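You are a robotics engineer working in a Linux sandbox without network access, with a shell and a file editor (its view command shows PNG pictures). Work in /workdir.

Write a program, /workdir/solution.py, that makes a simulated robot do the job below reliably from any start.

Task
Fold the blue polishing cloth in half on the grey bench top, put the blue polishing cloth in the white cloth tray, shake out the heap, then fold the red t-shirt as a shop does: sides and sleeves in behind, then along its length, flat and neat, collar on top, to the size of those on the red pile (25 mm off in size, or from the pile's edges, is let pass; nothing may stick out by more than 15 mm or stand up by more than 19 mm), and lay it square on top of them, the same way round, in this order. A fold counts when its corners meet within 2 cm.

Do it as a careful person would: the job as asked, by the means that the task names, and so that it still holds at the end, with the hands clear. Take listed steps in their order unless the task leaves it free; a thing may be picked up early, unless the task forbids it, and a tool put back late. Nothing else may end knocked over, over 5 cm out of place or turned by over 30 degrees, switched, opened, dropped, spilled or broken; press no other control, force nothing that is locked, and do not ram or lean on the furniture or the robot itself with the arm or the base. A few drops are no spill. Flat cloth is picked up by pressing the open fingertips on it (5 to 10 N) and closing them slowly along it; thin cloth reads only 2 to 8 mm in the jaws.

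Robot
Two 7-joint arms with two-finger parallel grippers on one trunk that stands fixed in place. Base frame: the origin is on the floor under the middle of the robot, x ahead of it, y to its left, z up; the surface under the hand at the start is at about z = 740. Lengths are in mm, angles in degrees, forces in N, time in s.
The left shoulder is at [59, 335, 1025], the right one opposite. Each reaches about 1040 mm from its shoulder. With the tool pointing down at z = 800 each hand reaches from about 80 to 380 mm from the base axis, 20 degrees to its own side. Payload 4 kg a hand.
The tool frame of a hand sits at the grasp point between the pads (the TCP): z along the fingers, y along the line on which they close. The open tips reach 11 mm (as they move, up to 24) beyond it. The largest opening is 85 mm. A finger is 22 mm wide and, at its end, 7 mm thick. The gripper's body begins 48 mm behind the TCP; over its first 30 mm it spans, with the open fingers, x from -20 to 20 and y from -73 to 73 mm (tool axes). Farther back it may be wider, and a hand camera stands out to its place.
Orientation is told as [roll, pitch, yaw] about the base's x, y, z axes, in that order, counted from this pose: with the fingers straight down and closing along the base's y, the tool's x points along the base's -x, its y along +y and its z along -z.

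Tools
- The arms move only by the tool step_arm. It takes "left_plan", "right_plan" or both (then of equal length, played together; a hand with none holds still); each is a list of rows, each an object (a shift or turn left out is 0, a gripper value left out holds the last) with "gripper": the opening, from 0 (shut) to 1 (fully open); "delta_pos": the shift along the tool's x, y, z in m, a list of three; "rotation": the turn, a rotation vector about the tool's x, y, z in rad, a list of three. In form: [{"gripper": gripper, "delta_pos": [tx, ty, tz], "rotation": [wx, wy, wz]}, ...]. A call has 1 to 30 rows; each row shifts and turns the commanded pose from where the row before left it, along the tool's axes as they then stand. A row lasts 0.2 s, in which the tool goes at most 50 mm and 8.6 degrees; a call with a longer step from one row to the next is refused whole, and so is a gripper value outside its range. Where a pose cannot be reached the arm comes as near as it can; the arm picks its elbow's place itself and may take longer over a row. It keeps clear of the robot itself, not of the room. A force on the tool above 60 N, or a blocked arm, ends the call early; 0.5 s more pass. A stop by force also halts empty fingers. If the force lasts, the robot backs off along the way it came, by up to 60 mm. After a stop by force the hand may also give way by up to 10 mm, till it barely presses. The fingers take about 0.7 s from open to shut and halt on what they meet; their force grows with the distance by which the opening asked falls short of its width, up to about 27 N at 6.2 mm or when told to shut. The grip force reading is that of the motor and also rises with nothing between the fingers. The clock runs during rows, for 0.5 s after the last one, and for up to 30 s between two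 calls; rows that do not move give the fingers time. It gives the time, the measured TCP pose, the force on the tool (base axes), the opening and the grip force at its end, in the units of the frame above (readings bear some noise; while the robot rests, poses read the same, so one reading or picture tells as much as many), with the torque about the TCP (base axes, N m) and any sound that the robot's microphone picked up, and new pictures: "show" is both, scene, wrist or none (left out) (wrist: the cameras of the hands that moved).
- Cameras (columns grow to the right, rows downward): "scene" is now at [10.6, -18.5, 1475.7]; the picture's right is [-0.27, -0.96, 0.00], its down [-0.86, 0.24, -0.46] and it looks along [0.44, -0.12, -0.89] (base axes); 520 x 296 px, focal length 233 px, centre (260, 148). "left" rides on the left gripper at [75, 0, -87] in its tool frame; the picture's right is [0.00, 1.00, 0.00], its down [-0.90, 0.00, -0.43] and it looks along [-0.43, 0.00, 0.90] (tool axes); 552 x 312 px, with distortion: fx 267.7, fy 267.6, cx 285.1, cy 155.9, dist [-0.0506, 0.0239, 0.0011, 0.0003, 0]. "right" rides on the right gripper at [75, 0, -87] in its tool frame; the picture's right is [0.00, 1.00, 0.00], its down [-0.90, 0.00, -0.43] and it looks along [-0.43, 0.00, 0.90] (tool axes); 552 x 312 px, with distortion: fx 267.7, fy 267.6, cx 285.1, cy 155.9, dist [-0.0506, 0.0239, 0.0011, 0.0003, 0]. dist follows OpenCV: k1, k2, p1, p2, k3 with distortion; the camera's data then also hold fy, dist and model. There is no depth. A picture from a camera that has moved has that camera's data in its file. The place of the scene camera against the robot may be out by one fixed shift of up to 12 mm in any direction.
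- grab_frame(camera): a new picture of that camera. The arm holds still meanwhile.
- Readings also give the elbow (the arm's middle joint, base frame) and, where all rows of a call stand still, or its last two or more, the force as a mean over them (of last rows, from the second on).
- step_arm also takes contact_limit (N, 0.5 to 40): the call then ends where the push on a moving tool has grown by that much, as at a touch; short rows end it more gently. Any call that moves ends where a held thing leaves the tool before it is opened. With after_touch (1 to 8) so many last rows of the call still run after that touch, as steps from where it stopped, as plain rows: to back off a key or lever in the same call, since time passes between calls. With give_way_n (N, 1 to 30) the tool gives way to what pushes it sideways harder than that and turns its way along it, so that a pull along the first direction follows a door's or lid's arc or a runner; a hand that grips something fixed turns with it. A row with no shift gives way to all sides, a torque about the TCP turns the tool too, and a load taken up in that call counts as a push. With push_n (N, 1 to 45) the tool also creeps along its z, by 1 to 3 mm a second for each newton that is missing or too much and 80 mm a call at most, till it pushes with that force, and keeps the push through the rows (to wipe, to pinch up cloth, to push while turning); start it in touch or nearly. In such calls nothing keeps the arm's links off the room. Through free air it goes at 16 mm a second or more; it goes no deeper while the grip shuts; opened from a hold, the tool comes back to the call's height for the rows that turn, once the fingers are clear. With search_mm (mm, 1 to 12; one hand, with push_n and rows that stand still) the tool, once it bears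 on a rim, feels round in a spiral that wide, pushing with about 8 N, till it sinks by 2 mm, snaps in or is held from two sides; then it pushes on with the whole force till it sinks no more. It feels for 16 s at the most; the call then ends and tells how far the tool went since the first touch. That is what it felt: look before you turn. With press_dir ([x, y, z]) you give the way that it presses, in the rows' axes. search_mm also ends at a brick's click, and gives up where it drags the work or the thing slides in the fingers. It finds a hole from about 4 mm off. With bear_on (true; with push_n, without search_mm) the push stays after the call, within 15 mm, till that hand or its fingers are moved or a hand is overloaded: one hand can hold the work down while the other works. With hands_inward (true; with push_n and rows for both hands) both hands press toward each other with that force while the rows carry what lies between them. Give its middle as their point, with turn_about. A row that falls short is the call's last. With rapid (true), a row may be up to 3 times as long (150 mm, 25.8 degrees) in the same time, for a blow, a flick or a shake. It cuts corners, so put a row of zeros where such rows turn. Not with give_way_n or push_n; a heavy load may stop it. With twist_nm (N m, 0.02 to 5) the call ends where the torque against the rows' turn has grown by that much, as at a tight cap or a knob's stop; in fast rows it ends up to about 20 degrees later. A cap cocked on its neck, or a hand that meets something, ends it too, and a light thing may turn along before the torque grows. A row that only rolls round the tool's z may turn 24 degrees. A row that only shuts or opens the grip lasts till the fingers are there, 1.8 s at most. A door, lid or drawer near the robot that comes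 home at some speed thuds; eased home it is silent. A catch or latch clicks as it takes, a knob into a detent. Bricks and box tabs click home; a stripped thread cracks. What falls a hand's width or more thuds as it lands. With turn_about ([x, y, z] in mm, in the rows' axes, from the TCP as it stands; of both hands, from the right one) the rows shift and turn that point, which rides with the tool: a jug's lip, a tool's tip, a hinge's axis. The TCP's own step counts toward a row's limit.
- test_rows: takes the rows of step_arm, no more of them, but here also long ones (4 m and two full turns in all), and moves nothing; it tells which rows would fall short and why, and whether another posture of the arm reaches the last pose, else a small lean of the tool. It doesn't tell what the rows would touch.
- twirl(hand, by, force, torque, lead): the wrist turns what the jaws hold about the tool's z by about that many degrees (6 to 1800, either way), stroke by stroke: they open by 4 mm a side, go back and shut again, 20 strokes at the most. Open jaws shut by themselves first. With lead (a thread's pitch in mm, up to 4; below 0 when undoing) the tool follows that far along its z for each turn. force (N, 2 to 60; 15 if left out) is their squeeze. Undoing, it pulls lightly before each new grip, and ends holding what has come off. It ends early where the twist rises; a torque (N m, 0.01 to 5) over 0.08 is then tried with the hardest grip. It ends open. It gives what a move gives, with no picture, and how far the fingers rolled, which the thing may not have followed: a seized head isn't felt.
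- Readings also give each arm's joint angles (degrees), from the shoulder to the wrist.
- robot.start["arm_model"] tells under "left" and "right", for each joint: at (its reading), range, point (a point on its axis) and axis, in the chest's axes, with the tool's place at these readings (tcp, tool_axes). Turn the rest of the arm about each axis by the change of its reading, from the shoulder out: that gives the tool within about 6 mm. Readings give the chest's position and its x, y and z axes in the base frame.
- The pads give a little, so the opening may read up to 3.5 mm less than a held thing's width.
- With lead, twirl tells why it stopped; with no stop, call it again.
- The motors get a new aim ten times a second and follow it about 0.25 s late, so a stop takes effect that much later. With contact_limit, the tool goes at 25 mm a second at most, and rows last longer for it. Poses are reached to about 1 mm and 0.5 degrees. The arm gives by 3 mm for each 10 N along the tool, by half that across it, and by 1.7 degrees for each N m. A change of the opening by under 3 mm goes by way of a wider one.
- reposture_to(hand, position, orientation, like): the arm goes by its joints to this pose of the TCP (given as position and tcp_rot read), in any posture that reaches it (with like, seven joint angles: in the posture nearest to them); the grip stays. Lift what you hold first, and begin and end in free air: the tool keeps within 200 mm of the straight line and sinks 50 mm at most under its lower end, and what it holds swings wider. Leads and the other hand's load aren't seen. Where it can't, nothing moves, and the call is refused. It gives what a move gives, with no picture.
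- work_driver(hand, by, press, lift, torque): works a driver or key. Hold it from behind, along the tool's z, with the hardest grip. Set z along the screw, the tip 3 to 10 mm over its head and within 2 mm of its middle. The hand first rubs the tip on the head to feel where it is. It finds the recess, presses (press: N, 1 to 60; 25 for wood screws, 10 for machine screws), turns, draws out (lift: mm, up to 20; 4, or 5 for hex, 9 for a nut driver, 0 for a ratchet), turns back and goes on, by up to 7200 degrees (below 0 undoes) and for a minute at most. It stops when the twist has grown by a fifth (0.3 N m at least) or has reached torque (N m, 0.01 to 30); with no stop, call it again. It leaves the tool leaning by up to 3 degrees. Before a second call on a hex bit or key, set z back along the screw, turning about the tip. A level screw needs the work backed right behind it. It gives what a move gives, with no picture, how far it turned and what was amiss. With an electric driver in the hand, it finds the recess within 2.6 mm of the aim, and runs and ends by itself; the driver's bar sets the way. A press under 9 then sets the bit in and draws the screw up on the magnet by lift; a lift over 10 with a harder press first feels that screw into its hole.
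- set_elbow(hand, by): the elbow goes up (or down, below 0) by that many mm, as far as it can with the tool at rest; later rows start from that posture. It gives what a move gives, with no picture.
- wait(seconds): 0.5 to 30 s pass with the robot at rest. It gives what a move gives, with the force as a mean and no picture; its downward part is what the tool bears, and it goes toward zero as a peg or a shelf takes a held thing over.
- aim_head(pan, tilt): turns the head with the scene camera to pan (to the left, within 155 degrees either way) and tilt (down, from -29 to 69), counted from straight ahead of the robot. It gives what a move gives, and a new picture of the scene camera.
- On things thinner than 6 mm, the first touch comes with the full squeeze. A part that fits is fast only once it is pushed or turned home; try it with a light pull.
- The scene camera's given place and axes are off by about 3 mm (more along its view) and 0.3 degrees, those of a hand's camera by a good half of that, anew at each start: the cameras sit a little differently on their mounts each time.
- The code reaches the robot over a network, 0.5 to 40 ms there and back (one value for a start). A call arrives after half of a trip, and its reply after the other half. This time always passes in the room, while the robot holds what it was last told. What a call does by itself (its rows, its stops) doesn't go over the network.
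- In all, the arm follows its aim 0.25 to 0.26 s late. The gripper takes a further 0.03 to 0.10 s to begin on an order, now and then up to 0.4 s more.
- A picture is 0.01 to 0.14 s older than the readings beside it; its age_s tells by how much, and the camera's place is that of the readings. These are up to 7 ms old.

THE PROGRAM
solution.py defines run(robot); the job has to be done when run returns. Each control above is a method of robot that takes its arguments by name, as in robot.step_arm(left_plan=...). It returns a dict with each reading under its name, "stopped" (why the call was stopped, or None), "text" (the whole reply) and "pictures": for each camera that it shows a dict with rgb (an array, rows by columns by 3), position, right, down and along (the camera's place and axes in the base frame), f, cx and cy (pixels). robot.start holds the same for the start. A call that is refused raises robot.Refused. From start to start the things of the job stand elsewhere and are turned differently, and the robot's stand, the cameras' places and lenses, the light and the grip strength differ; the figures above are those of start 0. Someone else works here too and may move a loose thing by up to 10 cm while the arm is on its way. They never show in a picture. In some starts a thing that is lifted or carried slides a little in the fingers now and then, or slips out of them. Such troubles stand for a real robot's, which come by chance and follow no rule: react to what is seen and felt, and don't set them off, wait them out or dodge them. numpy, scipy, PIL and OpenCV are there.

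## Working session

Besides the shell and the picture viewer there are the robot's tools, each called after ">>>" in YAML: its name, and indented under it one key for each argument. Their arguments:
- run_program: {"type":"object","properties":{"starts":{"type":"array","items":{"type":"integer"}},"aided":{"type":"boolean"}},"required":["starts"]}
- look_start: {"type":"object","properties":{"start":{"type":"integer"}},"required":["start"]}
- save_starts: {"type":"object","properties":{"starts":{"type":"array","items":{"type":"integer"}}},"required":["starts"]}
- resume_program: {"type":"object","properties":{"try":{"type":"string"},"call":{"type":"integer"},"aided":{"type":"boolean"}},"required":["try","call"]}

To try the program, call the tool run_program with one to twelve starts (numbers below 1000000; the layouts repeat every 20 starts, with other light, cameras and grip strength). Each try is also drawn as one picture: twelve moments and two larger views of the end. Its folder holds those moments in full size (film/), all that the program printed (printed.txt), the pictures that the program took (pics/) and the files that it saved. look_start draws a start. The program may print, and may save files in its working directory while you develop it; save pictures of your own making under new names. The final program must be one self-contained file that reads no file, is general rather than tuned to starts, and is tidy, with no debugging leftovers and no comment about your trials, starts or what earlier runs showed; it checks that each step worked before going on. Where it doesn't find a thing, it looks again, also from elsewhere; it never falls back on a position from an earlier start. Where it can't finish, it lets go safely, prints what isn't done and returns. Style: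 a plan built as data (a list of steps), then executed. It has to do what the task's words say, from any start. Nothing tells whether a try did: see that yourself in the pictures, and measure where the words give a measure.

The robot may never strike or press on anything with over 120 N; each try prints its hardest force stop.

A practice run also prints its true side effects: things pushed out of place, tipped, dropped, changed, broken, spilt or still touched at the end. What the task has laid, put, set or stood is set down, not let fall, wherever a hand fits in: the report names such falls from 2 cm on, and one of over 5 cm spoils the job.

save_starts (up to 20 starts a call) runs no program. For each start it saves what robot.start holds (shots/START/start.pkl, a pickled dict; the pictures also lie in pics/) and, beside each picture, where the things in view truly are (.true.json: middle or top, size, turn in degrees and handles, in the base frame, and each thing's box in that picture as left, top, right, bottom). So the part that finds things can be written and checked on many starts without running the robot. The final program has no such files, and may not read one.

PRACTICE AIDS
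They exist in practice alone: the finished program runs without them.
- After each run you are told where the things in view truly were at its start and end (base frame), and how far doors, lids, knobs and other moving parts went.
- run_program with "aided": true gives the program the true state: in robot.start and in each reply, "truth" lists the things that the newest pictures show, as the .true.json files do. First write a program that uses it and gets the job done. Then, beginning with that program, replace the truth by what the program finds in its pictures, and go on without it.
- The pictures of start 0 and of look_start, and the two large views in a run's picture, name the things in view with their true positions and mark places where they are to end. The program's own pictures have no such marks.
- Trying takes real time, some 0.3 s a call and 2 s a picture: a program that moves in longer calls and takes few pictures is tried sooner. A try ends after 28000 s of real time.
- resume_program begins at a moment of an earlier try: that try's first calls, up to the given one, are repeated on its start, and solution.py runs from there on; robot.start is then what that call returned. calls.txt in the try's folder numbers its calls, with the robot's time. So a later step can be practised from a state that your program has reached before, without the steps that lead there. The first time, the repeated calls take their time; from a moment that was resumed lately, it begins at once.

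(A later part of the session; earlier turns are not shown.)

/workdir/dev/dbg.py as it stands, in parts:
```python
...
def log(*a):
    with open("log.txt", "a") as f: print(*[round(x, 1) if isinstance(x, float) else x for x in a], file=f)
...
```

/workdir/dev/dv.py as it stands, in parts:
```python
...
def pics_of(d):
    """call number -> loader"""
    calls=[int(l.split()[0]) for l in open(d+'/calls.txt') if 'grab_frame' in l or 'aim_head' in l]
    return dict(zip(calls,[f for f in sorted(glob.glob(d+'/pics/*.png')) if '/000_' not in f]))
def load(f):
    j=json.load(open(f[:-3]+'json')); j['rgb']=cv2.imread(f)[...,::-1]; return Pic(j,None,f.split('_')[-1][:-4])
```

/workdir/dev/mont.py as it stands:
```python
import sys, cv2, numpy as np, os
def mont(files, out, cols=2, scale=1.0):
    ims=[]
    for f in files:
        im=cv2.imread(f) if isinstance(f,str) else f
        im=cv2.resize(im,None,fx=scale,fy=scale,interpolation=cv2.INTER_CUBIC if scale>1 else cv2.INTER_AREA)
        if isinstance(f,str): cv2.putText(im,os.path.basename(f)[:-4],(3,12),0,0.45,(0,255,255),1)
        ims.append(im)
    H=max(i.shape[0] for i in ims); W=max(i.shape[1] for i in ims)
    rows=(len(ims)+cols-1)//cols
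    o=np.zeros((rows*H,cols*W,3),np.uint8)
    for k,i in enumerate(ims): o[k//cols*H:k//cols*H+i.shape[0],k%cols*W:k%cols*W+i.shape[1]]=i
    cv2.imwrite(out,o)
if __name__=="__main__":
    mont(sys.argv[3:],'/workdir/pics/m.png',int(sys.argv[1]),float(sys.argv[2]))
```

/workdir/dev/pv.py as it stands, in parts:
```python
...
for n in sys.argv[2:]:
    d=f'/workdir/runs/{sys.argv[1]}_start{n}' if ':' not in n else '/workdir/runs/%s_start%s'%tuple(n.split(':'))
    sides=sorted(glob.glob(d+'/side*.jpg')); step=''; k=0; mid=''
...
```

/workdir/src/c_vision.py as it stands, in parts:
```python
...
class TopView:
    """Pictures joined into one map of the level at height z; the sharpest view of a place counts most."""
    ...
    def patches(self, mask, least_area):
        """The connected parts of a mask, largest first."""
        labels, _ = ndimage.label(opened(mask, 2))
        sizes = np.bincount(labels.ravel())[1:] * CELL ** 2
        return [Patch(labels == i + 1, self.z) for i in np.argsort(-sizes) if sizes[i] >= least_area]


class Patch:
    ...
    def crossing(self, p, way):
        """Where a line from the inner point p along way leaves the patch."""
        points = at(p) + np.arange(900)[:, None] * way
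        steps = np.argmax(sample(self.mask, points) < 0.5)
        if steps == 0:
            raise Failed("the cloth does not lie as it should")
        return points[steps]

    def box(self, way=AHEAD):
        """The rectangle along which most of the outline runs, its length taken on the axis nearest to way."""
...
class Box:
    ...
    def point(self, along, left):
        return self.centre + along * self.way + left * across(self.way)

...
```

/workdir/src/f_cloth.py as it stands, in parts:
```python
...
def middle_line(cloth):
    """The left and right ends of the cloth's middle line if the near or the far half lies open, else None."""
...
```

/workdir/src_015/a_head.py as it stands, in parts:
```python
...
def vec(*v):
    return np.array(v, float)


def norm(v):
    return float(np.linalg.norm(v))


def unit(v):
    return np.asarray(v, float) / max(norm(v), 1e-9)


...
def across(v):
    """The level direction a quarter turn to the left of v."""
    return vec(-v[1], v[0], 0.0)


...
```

View /workdir/pics/m.png

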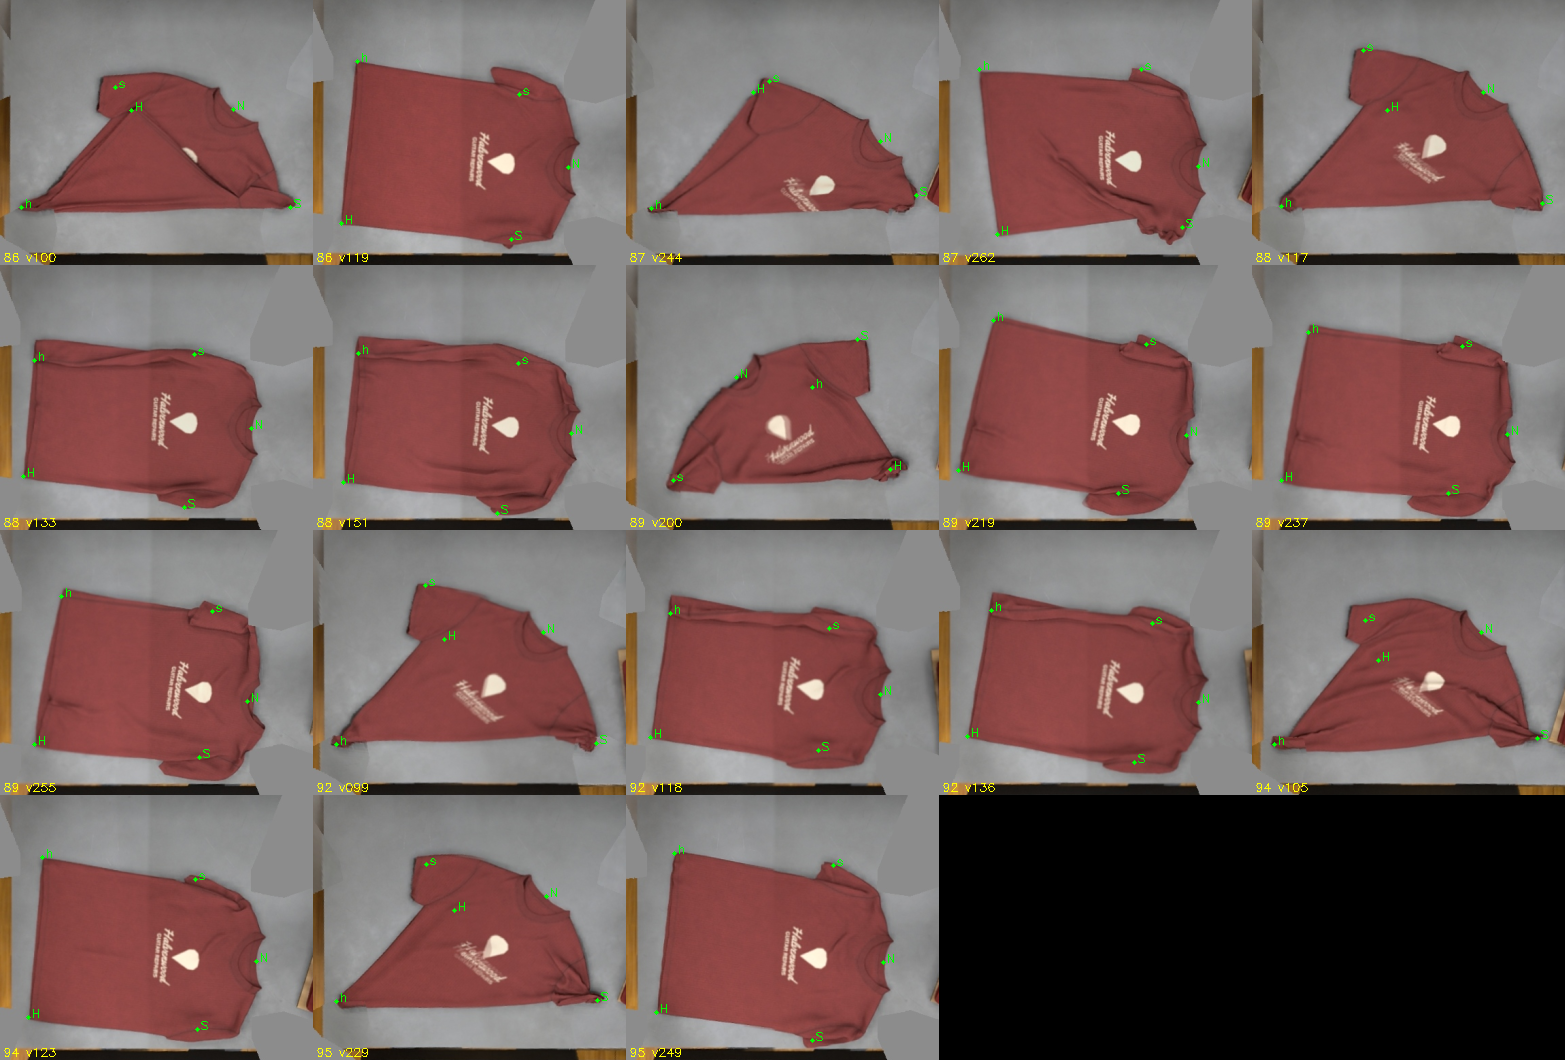

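```bash
cd /workdir && cat dev/bstat.py; python dev/bstat.py 018 | cut -c1-420; grep -E 'RESULT|T blue|STEP' runs/018_start93/log.txt | head -30 | cut -c1-110
```

```text
import glob,re,sys
for d in sorted(glob.glob('/workdir/runs/%s_start*'%sys.argv[1])):
    try: L=open(d+'/log.txt').read().split('\n')
    except: continue
    out=[]; gap=None; st=0
    for i,l in enumerate(L):
        if 'T blue gap' in l: gap=re.sub(r',-?\d+\]',']',l.split()[3]+l.split()[4])+' '+l.split()[-1][:3]
        if st==0 and re.search(r'(halve|fold_cloth)/carry',l):
            j=i-1
            while 'pinch' not in L[j]: j-=1
            out+=[' '.join(f'{a},{b} o{o}' for a,b,o in re.findall(r'\[(\d+),(\d+),\d+\] F\S+ o(\S+)',L[j]))]; st=1
        elif st==1 and 'see v' in l: out+=[gap]; st=2
        elif st==2 and re.search(r'stow_cloth/carry',l):
            j=i-1
            while 'pinch' not in L[j]: j-=1
            out+=['/'.join(re.findall(r' o(\d\S+)',L[j]))]; st=3
        elif st==3 and 'see v' in l: out+=[gap]; break
    if out: print(d[14:].replace('_start',':'),' | '.join(map(str,out)))
018:84 725,393 o2.3 719,178 o1.8 | [4,2][1,1] 762 | 2.2/2.0 | [5,4][4,1] 764
018:85 724,396 o2.7 720,179 o2.2 | [5,2][-2,-2] 760 | 1.8/1.8 | [6,3][1,-1] 762
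018:86 722,393 o2.0 715,178 o2.0 | [2,1][-2,-2] 762 | 2.3/2.5 | [5,1][0,-1] 763
018:87 722,388 o2.4 717,175 o1.8 | [5,0][0,-1] 761 | 2.0/2.0 | [6,1][3,-3] 764
018:88 726,390 o2.1 720,177 o2.0 | [4,6][2,-1] 760 | 2.0/2.6 | [5,12][21,12] 762
018:89 724,390 o2.3 720,176 o2.4 | [3,2][-3,-2] 761 | 1.8/2.1 | [6,2][0,-1] 764
018:90 724,391 o2.5 720,177 o2.2 | [4,5][4,-1] 761 | 1.8/2.7 | [9,4][5,1] 760
018:91 722,392 o2.5 718,174 o2.2 | [4,1][0,0] 762 | 2.2/2.5 | [4,5][9,4] 764
018:92 725,393 o2.6 719,179 o6.5 | [5,2][-1,1] 760 | 2.3/2.2 | [6,4][2,1] 763
018:93 729,393 o3.6 719,179 o4.0 | [-34,11][-2,13] 766 | 3.9/4.1 | [-33,19][1,17] 759
018:94 723,391 o2.5 719,177 o2.2 | [2,2][-2,-3] 760 | 2.1/2.0 | [4,3][1,-2] 763
018:95 726,394 o2.7 718,180 o2.1 | [5,3][1,0] 761 | 2.3/2.0 | [7,2][4,0] 762
   T blue gap [-252,7,1] [-253,7,0] c [722,288,741] top 743.0
RESULT 175 9 150 35 46 64 (-4, -6)
STEP find_things 0
STEP fold_cloth 13
RESULT cloth True 100.2
   T blue gap [-221,3,1] [-213,2,0] c [726,292,742] top 755.0
   T blue gap [-28,11,0] [-2,13,-2] c [782,175,744] top 759.0
   T blue gap [-34,11,0] [-2,13,-2] c [779,178,744] top 766.0
STEP fetch_tray 27
STEP stow_cloth 35
   T blue gap [-32,12,0] [0,15,-1] c [787,177,743] top 765.0
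RESULT edge 3.9 4.1
   T blue gap [-34,19,0] [4,17,-1] c [485,220,747] top 768.0
   T blue gap [-33,19,0] [1,17,0] c [484,220,746] top 759.0
STEP check_stowed 47
RESULT stowed False -21.9
RESULT FAILED check_stowed the blue cloth does not lie folded in the tray
STEP fold_cloth 51
RESULT cloth False 54.1
   T blue gap [-31,20,0] [1,18,-2] c [475,204,746] top 760.0
   T blue gap [-40,5,-13] [-24,-75,-42] c [795,403,1047] top 1176.0
   T blue gap [-15,-48,-18] [-29,-78,-34] c [803,403,1049] top 1178.0
   T blue gap [-43,-27,-4] [-78,43,-3] c [788,93,747] top 767.0
   T blue gap [-38,-35,-3] [-80,39,0] c [789,97,746] top 767.0
RESULT cloth False 50.9
   T blue gap [-41,-30,-3] [-54,53,0] c [786,93,746] top 767.0
   T blue gap [-51,-20,4] [13,29,12] c [665,149,750] top 776.0
   T blue gap [-54,-23,-2] [4,30,13] c [666,149,746] top 767.0
RESULT cloth False 46.9
   T blue gap [-41,-14,-6] [2,30,11] c [674,157,745] top 764.0
```

```bash
cd /workdir/dev && cat > bv4.py <<'E'
import sys,glob,cv2,numpy as np
from mont import mont
ims=[]
for a in sys.argv[3:]:
    r,n,i,j=(a.split(':')+['0','99'])[:4]
    for f in sorted(glob.glob(f'/workdir/runs/{r}_start{n}/v*_cloth.jpg'))[int(i):int(j)]:
        im=cv2.imread(f); b,g,rr=[im[...,k].astype(float) for k in range(3)]
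        ys,xs=np.nonzero((b-rr)/(b+rr+14)>.17); s=float(sys.argv[1]); H=int(__import__('os').environ.get('R',95))
        c=cv2.getRectSubPix(im,(2*H,2*H),(float(np.median(xs)),float(np.median(ys))) if len(xs) else (200.,150.))
        c=cv2.resize(c,None,fx=s,fy=s,interpolation=cv2.INTER_CUBIC); cv2.putText(c,n+' '+f.split('/')[-1][:4],(2,11),0,.4,(0,255,255),1); ims.append(c)
mont(ims,'/workdir/pics/m.png',int(sys.argv[2]))
E
python bv4.py 0.9 9 018:93:0:45
```

```text
(no output)
```

View /workdir/pics/m.png

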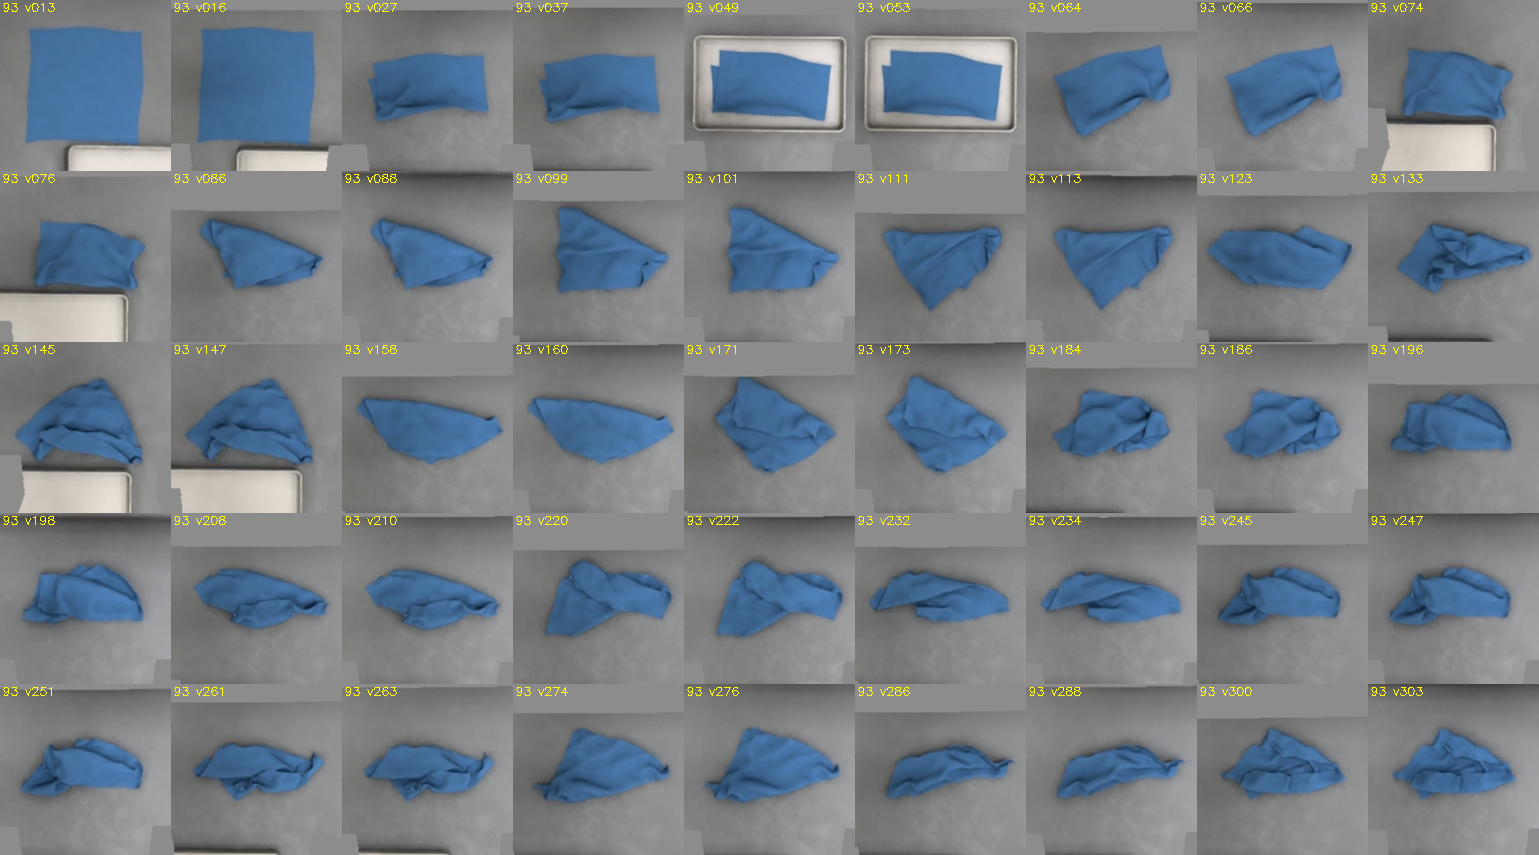

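```bash
cd /workdir && for n in 84 85 86 87 88 89 90 91 92 93 94 95; do f=runs/018_start$n/log.txt; echo -n "$n "; grep 'see v.*cloth' $f | sed -n '2p;4p' | awk '{printf "%s %s %s %s | ", $3,$4,$5,$6}'; sed -n '/STEP stow/,/RESULT edge/p' $f | grep -E 'pinch/(press|stroke)|stow_cloth/pinch' | head -3 | tail -2 | sed -E 's/.*\| l (\S+) F\[[^,]*,[^,]*,([^]]*)\] o(\S+).*\| r (\S+) F\[[^,]*,[^,]*,([^]]*)\] o(\S+).*/\1 \2 \4 \5/' | tr '\n' ';'; echo; done; sed -n '/STEP stow/,/STEP park/p' runs/018_start88/log.txt | sed 's/ j\[[^]]*\]//g' | cut -c1-170; ls runs/018_start88/pics | head -30 | tr '\n' ' '; cat dev/dv.py
```

```text
84 [724,288,742] -2.1 248 248 | [788,166,742] 0.5 123 251 | [712,262,773] 2.4 [711,69,773] 1.3;[712,262,773] 4.2 [711,69,773] 4.0;
85 [723,290,742] -1.9 248 248 | [788,169,742] 1.0 124 250 | [713,266,773] 2.3 [712,72,773] 2.4;[728,267,764] 4.0 [729,73,766] 7.5;
86 [720,288,742] -2.3 248 249 | [788,169,742] 0.4 124 249 | [713,264,773] 2.4 [711,73,773] 2.0;[713,264,773] 3.5 [711,73,772] 3.7;
87 [722,285,742] -1.9 248 248 | [786,165,742] 1.1 122 249 | [708,259,773] 0.1 [712,68,773] 2.9;[708,259,773] 3.8 [711,69,773] 3.9;
88 [725,287,742] -2.0 249 249 | [790,171,742] 2.6 124 249 | [712,264,773] 2.6 [722,69,773] 4.2;[728,263,764] 4.4 [738,72,764] 6.8;
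89 [724,286,742] -2.2 248 249 | [789,166,742] 1.2 123 249 | [711,260,773] 2.6 [713,70,772] 2.8;[730,260,764] 5.2 [728,69,764] 6.2;
90 [725,288,742] -2.0 249 249 | [788,168,742] 0.9 123 250 | [712,262,773] 1.7 [714,70,773] 3.2;[711,262,772] 2.9 [714,70,773] 4.7;
91 [722,286,742] -1.8 248 249 | [787,167,742] 1.9 123 250 | [709,263,773] 2.0 [713,68,773] 0.8;[708,263,773] 3.3 [713,68,773] 1.5;
92 [723,289,742] -1.8 248 248 | [790,168,742] 2.0 123 250 | [714,262,773] 4.0 [715,69,773] 2.2;[732,263,764] 3.0 [734,69,766] 6.4;
93 [726,290,742] -2.4 250 250 | [790,180,742] 5.3 126 251 | [701,270,773] 2.5 [720,76,773] 3.0;[718,271,764] 5.0 [738,78,764] 3.6;
94 [723,287,742] -2.1 247 247 | [788,168,742] 0.8 122 248 | [713,262,773] 2.3 [711,71,773] 0.7;[713,262,773] 3.6 [711,71,773] 3.7;
95 [724,289,742] -1.9 248 248 | [791,167,742] 0.9 123 249 | [717,263,773] 2.5 [712,70,774] 1.4;[717,263,773] 2.1 [713,69,773] 2.5;
STEP stow_cloth 37
[38 66s t=63.2] close_up/begin 14 | l [719,171,1086] F[0.2,0.0,0.7] o85.1 | r [504,-323,1176] F[-0.1,-0.3,0.2] o85.4
[39 66s t=64.7] close_up/begin 1 | l [719,170,1086] F[0.5,-0.2,-0.4] o85.1 | r [499,-327,1173] F[0.2,0.1,-0.1] o85.4
   see v040_cloth [790,171,742] 2.6 124 249
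[41 69s t=69.1] pinch/begin 13 | l [685,262,908] F[0.2,-0.1,-0.1] o85.1 | r [688,68,910] F[-0.7,-0.2,-0.7] o85.4
[42 70s t=70.6] pinch/begin 1 | l [685,262,908] F[0.2,1.0,0.1] o85.1 | r [694,69,906] F[0.2,0.7,-0.1] o85.4
[45 72s t=72.4] stow_cloth/pinch 6 | l [711,264,774] F[1.1,0.0,0.2] o44.2 | r [722,69,773] F[0.3,0.4,2.1] o43.5
[46 72s t=73.2] pinch/press 1 | l [712,264,773] F[-0.6,0.4,2.6] o44.2 | r [722,69,773] F[-0.4,-0.8,4.2] o43.8
[47 77s t=75.5] pinch/stroke 9 | l [728,263,764] F[-0.7,0.0,4.4] o2.0 | r [738,72,764] F[-2.8,1.3,6.8] o2.6
   T blue gap [3,9,-2] [13,9,-2] c [797,166,742] top 754.0
RESULT edge 2.0 2.6
[48 88s t=79.8] stow_cloth/carry 19 | l [427,313,773] F[-1.3,-2.0,0.0] o2.0 | r [426,119,771] F[1.6,1.5,1.9] o2.6
   T blue gap [5,12,-2] [21,12,-2] c [489,213,747] top 762.0
[49 93s t=82.2] stow_cloth/release 9 | l [417,314,937] F[0.0,-0.1,0.3] o15.8 | r [415,123,936] F[-0.5,-0.5,-1.2] o16.1
STEP check_stowed 49
[50 95s t=86.4] close_up/begin 14 | l [441,217,1060] F[0.7,-0.8,0.2] o84.6 | r [505,-324,1170] F[-0.1,0.3,-0.3] o85.0
[51 95s t=87.1] close_up/begin 1 | l [441,217,1060] F[-0.4,-0.1,-0.2] o84.6 | r [501,-326,1172] F[-0.2,0.4,0.0] o85.0
   see v052_tray [493,220,744] 89.9 320 200
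   see v052_cloth [490,213,747] 3.5 123 252
RESULT stowed True -26.4
STEP park_tray 52
000_left.json 000_left.png 000_right.json 000_right.png 000_scene.json 000_scene.png 001_scene.json 001_scene.png 003_left.json 003_left.png 004_right.json 004_right.png 005_scene.json 005_scene.png 007_right.json 007_right.png 009_right.json 009_right.png 012_left.json 012_left.png 013_right.json 013_right.png 014_scene.json 014_scene.png 016_left.json 016_left.png 021_left.json 021_left.png 022_right.json 022_right.png import json, glob, sys, pickle, os
sys.path.insert(0,'/workdir/dev')
for _f in sorted(glob.glob('/workdir/src/*.py')): exec(compile(open(_f).read(),_f,'exec'))
np.set_printoptions(precision=1, suppress=True, linewidth=200)
from mont import mont
def show(ims,cols=2,scale=1): mont([i[...,::-1] if not isinstance(i,str) else i for i in ims],'/workdir/pics/m.png',cols,scale)
class R0:
    def __init__(s,n): s.start=pickle.load(open(f'/workdir/shots/{n}/start.pkl','rb'))
def img(c): return np.ascontiguousarray(np.clip(c*128,0,255).astype(np.uint8)[::-1,::-1])
_A=None
class Pic(Picture):
    def unhidden(self,size,arms,camera):
        global _A
        _A=_A or Arms(R0(0))
        return Picture.unhidden(Picture(_A.robot.start['pictures'][camera],_A,camera),size,_A,camera) if camera!='scene' else np.ones(size,np.float32)
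def pics_of(d):
    """call number -> loader"""
    calls=[int(l.split()[0]) for l in open(d+'/calls.txt') if 'grab_frame' in l or 'aim_head' in l]
    return dict(zip(calls,[f for f in sorted(glob.glob(d+'/pics/*.png')) if '/000_' not in f]))
def load(f):
    j=json.load(open(f[:-3]+'json')); j['rgb']=cv2.imread(f)[...,::-1]; return Pic(j,None,f.split('_')[-1][:-4])
```

```bash
cd /workdir/dev && cat > t13.py <<'E'
from dv import *
import re
ims=[]
for n in sys.argv[2:]:
    d=f'/workdir/runs/{sys.argv[1]}_start{n}'; P=pics_of(d)
    v=[int(m) for m in re.findall(r'see v(\d+)_cloth',open(d+'/log.txt').read())]
    for k in v[3:5]:
        im=cv2.imread(P[k]).astype(float); m=(im[...,0]-im[...,2])/(im[...,0]+im[...,2]+10)>.25
        ys,xs=np.nonzero(m); c=cv2.getRectSubPix(im.astype(np.float32),(190,110),(float(np.median(xs)),float(np.median(ys))))
        g=c[...,:2].mean(-1); g=np.clip(128+(g/np.median(im[m][:,:2].mean(-1))-1)*700,0,255).astype(np.uint8)
        c=cv2.resize(cv2.cvtColor(g,8),None,fx=2,fy=2,interpolation=2); cv2.putText(c,f'{n} {k}',(2,12),0,.5,(0,0,255),1); ims.append(c)
mont(ims,'/workdir/pics/m.png',4)
E
python t13.py 018 84 86 88 90 91 93
```

```text
(no output)
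```

View /workdir/pics/m.png

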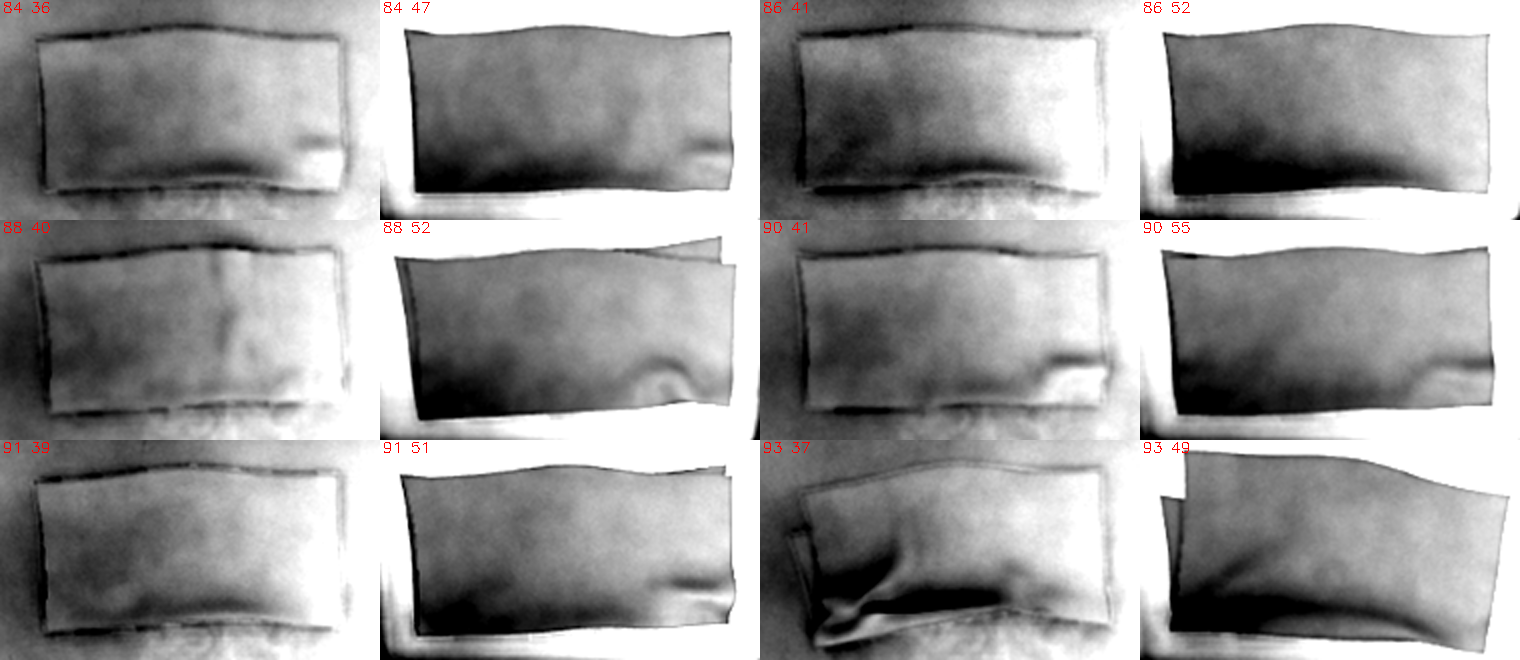

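```bash
cd /workdir && cat dev/e11.py; for n in $(seq 72 83); do echo -n "$n "; grep -E 'RESULT' runs/017_start$n/log.txt | grep -v -E 'RESULT cloth|stowed' | sed 's/RESULT //' | cut -c1-60 | tr '\n' ';' | cut -c1-420; echo; done
```

```text
_v = start_no() % 12
EDGE = [(38, 56, 0, 8), (44, 62, -3, 7), (31, 48, 0, 8), (46, 40, 0, 8), (20, 42, 14, 5), (18, 44, 33, 4)]
V = dict(open=33, edge=EDGE[_v % 6], inset=[28, 40][_v // 6])
def check_time(): pass

def regrip(self):
    cloth = self.cloth
    box = cloth.box()
    half = CLOTH_SIZE / 2 - V["inset"]
    grips = {h: self.edge_grip(h, cloth.crossing(box.point(0, SIDE[h] * half), -box.way), box.way, *V["edge"][:3]) for h in HANDS}
    places = {h: FOLD_PLACE + 12 * AHEAD + SIDE[h] * half * LEFT for h in HANDS}
    legs = self.laying(grips, places, -AHEAD, CLOTH_SIZE / 2 - V["edge"][0], 35)
    self.pinch(grips, legs, None, V["edge"][3])
    o = self.opening("left"), self.opening("right")
    self.carry(*legs)
    self.release({h: -0.5 * AHEAD for h in HANDS}, 24)
    return o

def run(robot):
    j = ShirtJob(robot); log("RESULT", V["edge"], V["inset"])
    def see(o=""):
        j.inspect_cloth(FOLD_PLACE + 60 * AHEAD)
        if TRUTH:
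            C = np.array(TRUTH["blue polishing cloth"]["own_corners"])
            log("RESULT", o, _s((C[0] - C[3])[:2]) + _s((C[1] - C[2])[:2]), "H" if lies_halved(j.cloth) else "-")
    try:
        cloth = j.inspect_cloth(vec(722, 288, 740))
        j.halve(cloth, middle_line(cloth)); see()
    except Failed as e:
        log("RESULT FAILED", e); return
    for _ in range(4):
        try: see(regrip(j))
        except Failed as e:
            log("RESULT FAILED", e); j.let_go(); see()
72 (38, 56, 0, 8) 28; [-5,9][-1,8] H;FAILED the robot stopped (stopped in row 4 (right hand): the; [1,10][-2,6] -;(8.8, 2.3) [6,16][-1,7] -;(8.4, 5.5) [2,29][1,4] -;(7.1, 3.4) [1,22][-7,17] -;

73 (44, 62, -3, 7) 28; [2,2][0,-1] H;(6.4, 8.3) [-3,17][25,-2] -;FAILED the left hand holds nothing; [0,15][33,14] -;(6.6, 2.6) [-23,6][-1,-4] -;(6.2, 2.5) [-44,12][-22,5] H;

74 (31, 48, 0, 8) 28; [5,1][1,1] H;(3.3, 7.0) [18,14][4,13] -;(8.0, 11.0) [29,16][42,16] -;(10.1, 6.0) [33,27][62,23] -;(6.9, 3.6) [50,56][50,16] -;

75 (46, 40, 0, 8) 28; [3,2][2,1] H;FAILED the robot stopped (stopped in row 4 (right hand): the; [-4,11][26,11] -;(9.2, 2.7) [-21,29][20,29] -;(5.0, 4.1) [-47,22][8,19] -;(6.5, 5.5) [-73,17][-54,32] -;

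76 (20, 42, 14, 5) 28; [4,3][1,1] H;FAILED the robot stopped (stopped in row 3 (right hand): the; [5,3][1,2] H;(2.1, 5.3) [8,3][3,1] H;FAILED the robot stopped (stopped in row 4 (right hand): the; [6,3][2,2] H;FAILED the robot stopped (stopped in row 4 (right hand): the; [5,9][2,3] -;

77 (18, 44, 33, 4) 28; [2,2][4,1] H;(2.5, 2.2) [5,4][5,1] H;(2.2, 2.2) [7,3][4,2] H;(2.7, 2.2) [11,3][3,-2] H;FAILED the left hand holds nothing; [10,3][3,-2] H;

78 (38, 56, 0, 8) 40; [5,0][-2,0] H;(3.1, 1.9) [4,3][0,2] H;(7.9, 1.9) [48,-8][-2,-12] H;(3.4, 1.7) [73,-10][-1,-25] -;(8.5, 5.2) [75,-13][-2,-21] H;

79 (44, 62, -3, 7) 40; [5,1][-1,0] H;(2.6, 2.0) [19,-2][-2,-5] H;(2.8, 2.7) [-7,-6][30,-7] -;(8.1, 3.2) [37,-9][7,-7] -;(5.7, 4.7) [-5,9][-27,6] -;

80 (31, 48, 0, 8) 40; [5,0][2,0] H;(5.1, 2.0) [8,1][6,1] H;(2.4, 2.8) [7,20][32,20] -;(7.6, 5.1) [21,17][37,17] -;(2.9, 2.8) [23,23][56,26] -;

81 (46, 40, 0, 8) 40; [-32,16][-3,17] -;(8.7, 4.1) [-31,19][24,34] -;(5.6, 2.0) [-75,30][23,36] -;(5.7, 4.3) [-44,21][6,38] -;(7.0, 7.4) [-36,30][-8,41] -;

82 (20, 42, 14, 5) 40; [4,2][-2,0] H;(2.1, 1.9) [8,2][4,0] H;FAILED the robot stopped (stopped in row 3 (left hand): the ; [8,2][4,0] H;FAILED the robot stopped (stopped in row 3 (left hand): the ; [7,2][4,0] H;FAILED the robot stopped (stopped in row 3 (left hand): the ; [8,2][3,0] H;

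83 (18, 44, 33, 4) 40;FAILED the cloth is no longer where it was seen;
```

```bash
cd /workdir/dev && cat > t14.py <<'E'
from dv import *
import re
for n in range(84,96):
    d=f'/workdir/runs/018_start{n}'; P=pics_of(d)
    v=[int(m) for m in re.findall(r'see v(\d+)_cloth',open(d+'/log.txt').read())]
    view=TopView([load(P[v[1]])],742); c=view.patches(view.blue,6000)[0]; ends=middle_line(c)
    line=unit(ends[0]-ends[1]); half=norm(ends[0]-ends[1])/2-20; o=[]
    for s in (1,-1):
        p=ends.mean(0)+s*half*line; strip=c.cells[np.abs((c.cells-p)@line)<12]
        o+=[(p-c.centre)[0],(strip.mean(0)-c.centre)[0],len(strip)*4/24]
    view=TopView([load(P[v[3]])],742); f=view.patches(view.blue,6000)[0]; b=f.box(); e=[]
    for s in (1,-1):
        p=b.point(0,s*(b.width/2-28))
        e+=[np.mean([f.crossing(p+k*across(b.way),w*b.way)[0] for k in range(-10,11,2)])-c.centre[0]+723 for w in (-1,1)]
    print(n,c.centre[:2],vec(*o),vec(*e))
E
python t14.py
```

```text
84 [724.4 288.3] [ -0.9   0.4 248.8  -6.8  -5.4 248.3] [722.7 845.7 721.7 846.5]
85 [722.6 290.1] [ -1.1  -0.5 248.2  -6.1  -4.8 247.5] [722.9 846.2 723.4 849.8]
86 [719.5 288.2] [ -1.1  -0.1 247.2  -7.   -5.1 249.2] [727.2 850.6 725.4 850.9]
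87 [722.  284.6] [ -1.5  -0.6 247.3  -7.4  -5.  248. ] [721.8 844.5 723.8 846.8]
88 [725.  287.4] [ -1.5  -0.1 248.2  -6.5  -4.6 249.2] [721.  845.5 728.5 851.8]
89 [724.3 286.1] [ -0.9   0.5 248.5  -7.6  -5.5 248.5] [722.5 846.  723.7 848.9]
90 [725.  287.7] [ -1.5  -0.1 248.2  -6.5  -4.8 249.5] [721.1 845.2 724.3 846.9]
91 [721.9 286.1] [ -1.4  -0.9 248.   -6.5  -4.9 247.8] [721.6 845.  725.4 850.5]
92 [723.  288.8] [ -1.4  -0.2 248.3  -5.6  -4.2 248.5] [723.8 846.4 727.1 851.4]
93 [725.8 289.5] [ -0.4   0.7 249.3  -7.1  -5.7 249.8] [708.1 839.2 728.4 850.7]
94 [723.2 287.4] [ -1.7   0.1 247.7  -6.7  -5.6 246.8] [723.7 845.6 723.  848. ]
95 [723.7 289. ] [ -1.2  -0.4 247.7  -6.2  -4.7 248. ] [725.6 848.6 725.8 850.6]
```

```bash
cd /workdir && for n in 84 85 86 87 88 89 90 91 92 93 94 95; do f=runs/018_start$n/log.txt; echo -n "$n "; sed -n '/STEP fold_cloth/,/carry/p' $f | sed '/carry/,$d' | grep -E 'pinch' | sed -E 's/.*\| l \[([0-9]*),[0-9]*,([0-9]*)\] F\[([^,]*),[^,]*,([^]]*)\] o(\S+).*\| r \[([0-9]*).*/\1,\2 F\3,\4 o\5 r\6/' | grep -v reposture | tail -5 | tr '\n' ';'; echo; done
```

```text
84 724,892 F-0.1,-0.2 o85.2 r716;725,765 F0.5,3.2 o32.6 r717;725,765 F-1.1,6.6 o32.6 r717;725,765 F-0.2,6.8 o32.6 r718;725,766 F-2.1,8.1 o2.3 r719;
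85 725,765 F-0.1,6.3 o32.6 r716;725,765 F-1.6,8.5 o32.6 r717;725,765 F-0.8,8.1 o32.6 r717;725,765 F0.2,6.2 o33.1 r718;724,766 F-0.3,7.6 o2.7 r720;
86 722,765 F0.2,3.3 o32.9 r712;721,765 F0.1,5.7 o32.9 r713;722,765 F-1.9,8.3 o32.9 r714;722,765 F-2.0,7.4 o32.9 r714;722,766 F0.8,6.6 o2.0 r715;
87 722,765 F0.3,3.4 o32.7 r715;722,765 F-0.5,5.5 o32.7 r716;722,765 F-0.5,6.9 o32.7 r716;722,765 F-1.1,8.1 o32.7 r716;722,766 F-0.6,8.1 o2.4 r717;
88 725,894 F-0.2,0.4 o85.4 r718;724,765 F0.1,2.0 o33.0 r719;725,765 F-1.4,4.7 o33.0 r719;725,765 F-0.3,7.5 o33.0 r719;726,765 F-1.9,9.2 o2.1 r720;
89 723,765 F-0.2,4.1 o32.6 r718;723,765 F-1.2,6.0 o33.1 r718;723,765 F-0.8,7.6 o33.1 r718;723,765 F0.2,6.9 o33.1 r718;724,766 F0.8,7.3 o2.3 r720;
90 722,765 F-0.7,4.9 o32.7 r718;722,765 F-0.4,7.2 o32.9 r719;722,765 F-1.4,7.8 o32.9 r720;723,765 F-1.1,7.4 o32.9 r720;724,766 F0.4,6.8 o2.5 r720;
91 721,891 F0.6,-0.6 o85.2 r716;720,765 F-0.4,2.4 o33.0 r717;721,765 F-1.8,6.3 o33.0 r717;721,765 F-1.3,8.4 o33.0 r717;722,766 F0.1,7.7 o2.5 r718;
92 723,765 F0.8,1.0 o32.6 r719;723,765 F-1.9,5.6 o33.3 r720;724,765 F-1.0,7.8 o33.3 r720;724,765 F-2.7,9.0 o33.3 r720;725,765 F-1.1,8.4 o2.6 r719;
93 727,892 F0.3,-0.1 o85.0 r718;728,765 F1.0,3.4 o33.6 r718;728,765 F-1.1,6.2 o33.6 r719;728,765 F-0.8,6.9 o33.6 r719;729,765 F-0.2,8.4 o3.6 r719;
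94 723,891 F0.8,0.0 o85.1 r715;722,765 F0.3,4.6 o32.6 r716;722,765 F-1.2,5.7 o32.6 r718;722,765 F-1.2,8.6 o32.6 r718;723,766 F-0.3,7.2 o2.5 r719;
95 725,765 F-0.1,2.4 o32.8 r718;725,765 F-0.9,5.2 o32.8 r718;725,765 F-1.9,9.0 o32.8 r718;725,765 F-1.9,9.5 o32.8 r718;726,766 F-1.1,8.1 o2.7 r718;
```

```bash
cd /workdir/dev && cat > t15.py <<'E'
from dv import *
import re
ims=[]
for n in sys.argv[2:]:
    d=f'/workdir/runs/{sys.argv[1]}_start{n}'; P=pics_of(d)
    v=[int(m) for m in re.findall(r'see v(\d+)_pile',open(d+'/log.txt').read())]
    for k in (v[-3],v[-1]):
        ims.append(cv2.resize(cv2.imread(P[k])[:220,175:395],None,fx=1.7,fy=1.7,interpolation=2))
mont(ims,'/workdir/pics/m.png',4)
E
python t15.py 018 94 92; grep -h 'T folded\|T pile\|T red p' ../runs/018_start94/log.txt | head; python - <<'E'
import json
for t in json.load(open('/workdir/shots/14/pics/000_scene.true.json'))['things']: print({k:v for k,v in t.items() if k not in('box','own_corners')})
E
```

```text
   T folded red t-shirt [455,-528,777] -106.0 [286.0, 372.0, 20.0]
   T folded red t-shirt [456,-540,777] -104.0 [286.0, 372.0, 20.0]
{'name': 'blue polishing cloth', 'centre': [722.0, 288.0, 741.0], 'corners': [[589.0, 169.0, 741.0], [842.0, 162.0, 741.0], [846.0, 412.0, 741.0], [594.0, 419.0, 742.0]], 'top_z': 743.0, 'lies_open': 1.0}
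{'name': 'grey bench top', 'top': [598.0, -165.0, 740.0], 'size': [1330.0, 780.0], 'yaw': -90.0}
{'name': 'white cloth tray', 'top': [472.0, 288.0, 744.0], 'size': [310.0, 190.0], 'yaw': -88.0}
{'name': 'red t-shirt', 'centre': [478.0, -178.0, 784.0], 'corners': [[415.0, -253.0, 801.0], [568.0, -249.0, 743.0], [544.0, -33.0, 747.0], [370.0, -106.0, 750.0]], 'top_z': 884.0, 'lies_open': 0.12, 'neck': [369.0, -146.0, 744.0]}
{'name': 'white cloth tray', 'centre': [472.0, 288.0, 752.0], 'size': [320.0, 200.0, 25.0], 'yaw': -88.0, 'tilt': 0, 'foot_top_z': [740.0, 765.0]}
```

View /workdir/pics/m.png

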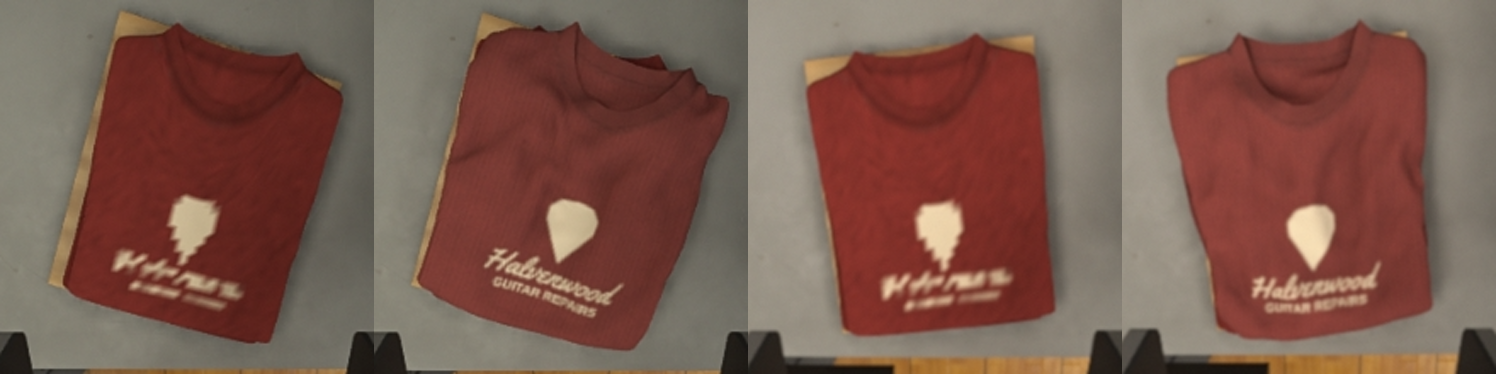

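```bash
cd /workdir && grep -n 'T folded' runs/018_start*/log.txt | cut -c10-90; grep -E 'throw' runs/018_start94/log.txt | sed 's/ j\[[^]]*\]//g' | cut -c1-170; grep -n -B3 'T folded' runs/018_start94/log.txt | cut -c1-120 | tail -5; grep -B3 -A3 'force on the tool' runs/018_start84/log.txt | cut -c1-250; grep -B2 -A2 'left the tool' runs/018_start84/log.txt | cut -c1-250
```

```text
start84/log.txt:72:   T folded red t-shirt [507,-597,777] -79.0 [286.0, 372.0, 20
start85/log.txt:78:   T folded red t-shirt [497,-570,777] -71.0 [286.0, 372.0, 20
start86/log.txt:75:   T folded red t-shirt [466,-608,777] -82.0 [286.0, 372.0, 20
start87/log.txt:77:   T folded red t-shirt [480,-545,777] -111.0 [286.0, 372.0, 2
start88/log.txt:80:   T folded red t-shirt [411,-577,777] -90.0 [286.0, 372.0, 20
start89/log.txt:75:   T folded red t-shirt [490,-556,777] -102.0 [286.0, 372.0, 2
start90/log.txt:79:   T folded red t-shirt [442,-589,777] -102.0 [286.0, 372.0, 2
start91/log.txt:75:   T folded red t-shirt [448,-609,777] -86.0 [286.0, 372.0, 20
start92/log.txt:9:   T folded red t-shirt [434,-525,777] -83.0 [286.0, 372.0, 20.
start94/log.txt:8:   T folded red t-shirt [455,-528,777] -106.0 [286.0, 372.0, 20
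start94/log.txt:135:   T folded red t-shirt [456,-540,777] -104.0 [286.0, 372.0, 
start95/log.txt:77:   T folded red t-shirt [460,-560,777] -110.0 [286.0, 372.0, 2
[89 375s t=197.9] throw/pinch 6 | l [825,256,766] F[0.7,0.4,2.6] o43.8 | r [356,-302,766] F[-0.5,-0.1,9.3] o45.1
[95 471s t=207.9] throw/carry 18 | l [501,392,1267] F[-1.6,-0.9,-0.5] o4.5 | r [502,-248,1267] F[1.0,0.5,-0.8] o3.8
[96 498s t=211.6] shake_out/throw 16 | l [502,459,1268] F[0.4,-2.5,-1.0] o4.6 | r [501,-315,1267] F[-0.6,2.4,-0.7] o4.2 
[97 517s t=214.2] throw/carry 10 | l [501,459,1271] F[-0.4,-2.3,-1.6] o4.4 | r [501,-314,1268] F[0.9,0.7,-0.1] o4.2
[98 525s t=215.5] throw/carry 4 | l [503,456,1268] F[0.7,-1.1,-1.3] o4.4 | r [501,-312,1268] F[-0.1,1.0,-0.8] o4.2
[99 536s t=217.0] throw/carry 5 | l [728,460,1135] F[-0.3,-0.7,0.5] o4.4 | r [730,-313,1135] F[-0.3,1.6,0.3] o4.2
[100 563s t=220.1] throw/carry 12 | l [345,458,774] F[0.3,-0.8,0.7] o4.4 | r [345,-310,771] F[0.9,0.2,3.8] o4.2
[101 589s t=223.8] throw/release 9 | l [333,473,932] F[-0.3,-0.5,0.4] o44.4 | r [333,-324,932] F[-0.2,0.1,-0.2] o43.9
--
132-   T shirt [[345,459,749],[563,165,741],[339,-310,753],[679,204,741]] neck [645,-138,742] top 779.0 open 0.6
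133-[101 589s t=223.8] throw/release 9 | l [333,473,932] F[-0.3,-0.5,0.4] o44.4 j[-26,4,2,126,0,43,3] | r [333,-324,932]
134-   T shirt [[317,472,745],[563,165,741],[332,-302,748],[680,204,741]] neck [645,-138,742] top 770.0 open 0.7
135:   T folded red t-shirt [456,-540,777] -104.0 [286.0, 372.0, 20.0]
[98 680s t=222.4] throw/carry 18 | l [500,392,1266] F[0.7,-1.5,0.0] o5.9 j[-5,-20,2,112,2,26,-2] | r [505,-248,1267] F[0.3,0.7,-0.5] o4.5 j[14,-19,2,110,2,26,-1]
   T shirt [[519,-244,1253],[461,55,1005],[509,434,1086],[475,132,865]] neck [494,378,1149] top 1275.0 open 0.2
[99 714s t=225.4] shake_out/throw 16 | l [501,442,1265] F[0.1,-1.7,-1.6] o5.9 j[-10,-18,2,111,4,26,-4] | r [504,-297,1267] F[-0.2,1.5,-1.0] o4.5 j[8,-20,2,111,4,27,-4] 
    ! stopped in row 12 (right hand): the force on the tool changed by as much as was asked; the commanded pose now lies on the row's line, as far along as the tool got
   T shirt [[518,-295,1253],[472,55,1079],[528,428,1079],[484,109,920]] neck [497,400,1156] top 1275.0 open 0.2
RESULT width 735.4
[100 747s t=228.2] throw/carry 10 | l [499,442,1266] F[-0.4,-2.6,-0.1] o5.9 j[-10,-19,3,111,5,25,-4] | r [503,-298,1266] F[-0.2,1.2,-1.4] o4.5 j[8,-20,2,111,4,27,-4]
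--
[207 2485s t=484.1] draw_out/carry 27 | l [854,435,1577] F[0.8,0.1,-1.5] o3.6 j[0,30,20,40,-46,10,34]
   T shirt [[900,387,1299],[877,437,1560],[851,420,1000],[894,430,908]] neck [917,505,852] top 1600.0 open 0.1
[208 2546s t=489.6] draw_out/carry 30 | l [524,-19,1050] F[-0.5,0.1,-0.7] o3.2 j[53,14,19,107,-15,18,14] 
    ! stopped in row 26 (left hand): the force on the tool passed its limit at 60 N (the readings are from after the stop); the commanded pose is now the measured one
   T shirt [[608,20,764],[523,-19,1018],[608,215,741],[734,302,741]] neck [749,406,745] top 1048.0 open 0.3
RESULT FAILED shake_out the robot stopped (stopped in row 26 (left hand): the force on the tool passed its limit at 60 N (the readings are from after the stop); the commanded pose is now the measured one)
[209 2561s t=491.1] let_go 5 | l [538,-27,825] F[0.8,-1.0,0.1] o3.2 j[46,45,17,85,-18,42,14]
   T shirt [[607,20,761],[523,-17,798],[608,215,741],[734,302,741]] neck [749,406,745] top 822.0 open 0.3
[210 2576s t=492.8] let_go 3 | l [538,-26,827] F[0.6,0.3,-0.2] o50.4 j[46,45,17,85,-18,43,14] | r [500,-326,1173] F[-0.1,-0.4,-0.5] o49.8 j[-12,18,17,73,-41,101,106]
   T shirt [[670,143,765],[671,189,741],[493,137,754],[451,-265,741]] neck [303,-167,745] top 790.0 open 0.4
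[155 1646s t=361.4] draw_out/carry 28 | l [667,394,1536] F[0.0,-0.1,-0.4] o0.0 j[5,7,22,50,-23,51,17] 
    ! stopped in row 23 (left hand): the held thing left the tool; the commanded pose is now the measured one
   T shirt [[833,331,742],[870,364,742],[625,296,741],[558,430,741]] neck [799,360,742] top 855.0 open 0.2
RESULT FAILED shake_out the robot stopped (stopped in row 23 (left hand): the held thing left the tool; the commanded pose is now the measured one)
[156 1661s t=363.1] let_go 3 | l [667,393,1536] F[0.5,-0.3,0.0] o50.0 j[5,7,22,50,-23,51,17] | r [499,-325,1174] F[0.7,-0.6,1.0] o50.4 j[-12,18,18,73,-41,101,105]
   T shirt [[833,330,742],[873,362,743],[625,296,741],[558,430,741]] neck [799,360,742] top 842.0 open 0.2
```

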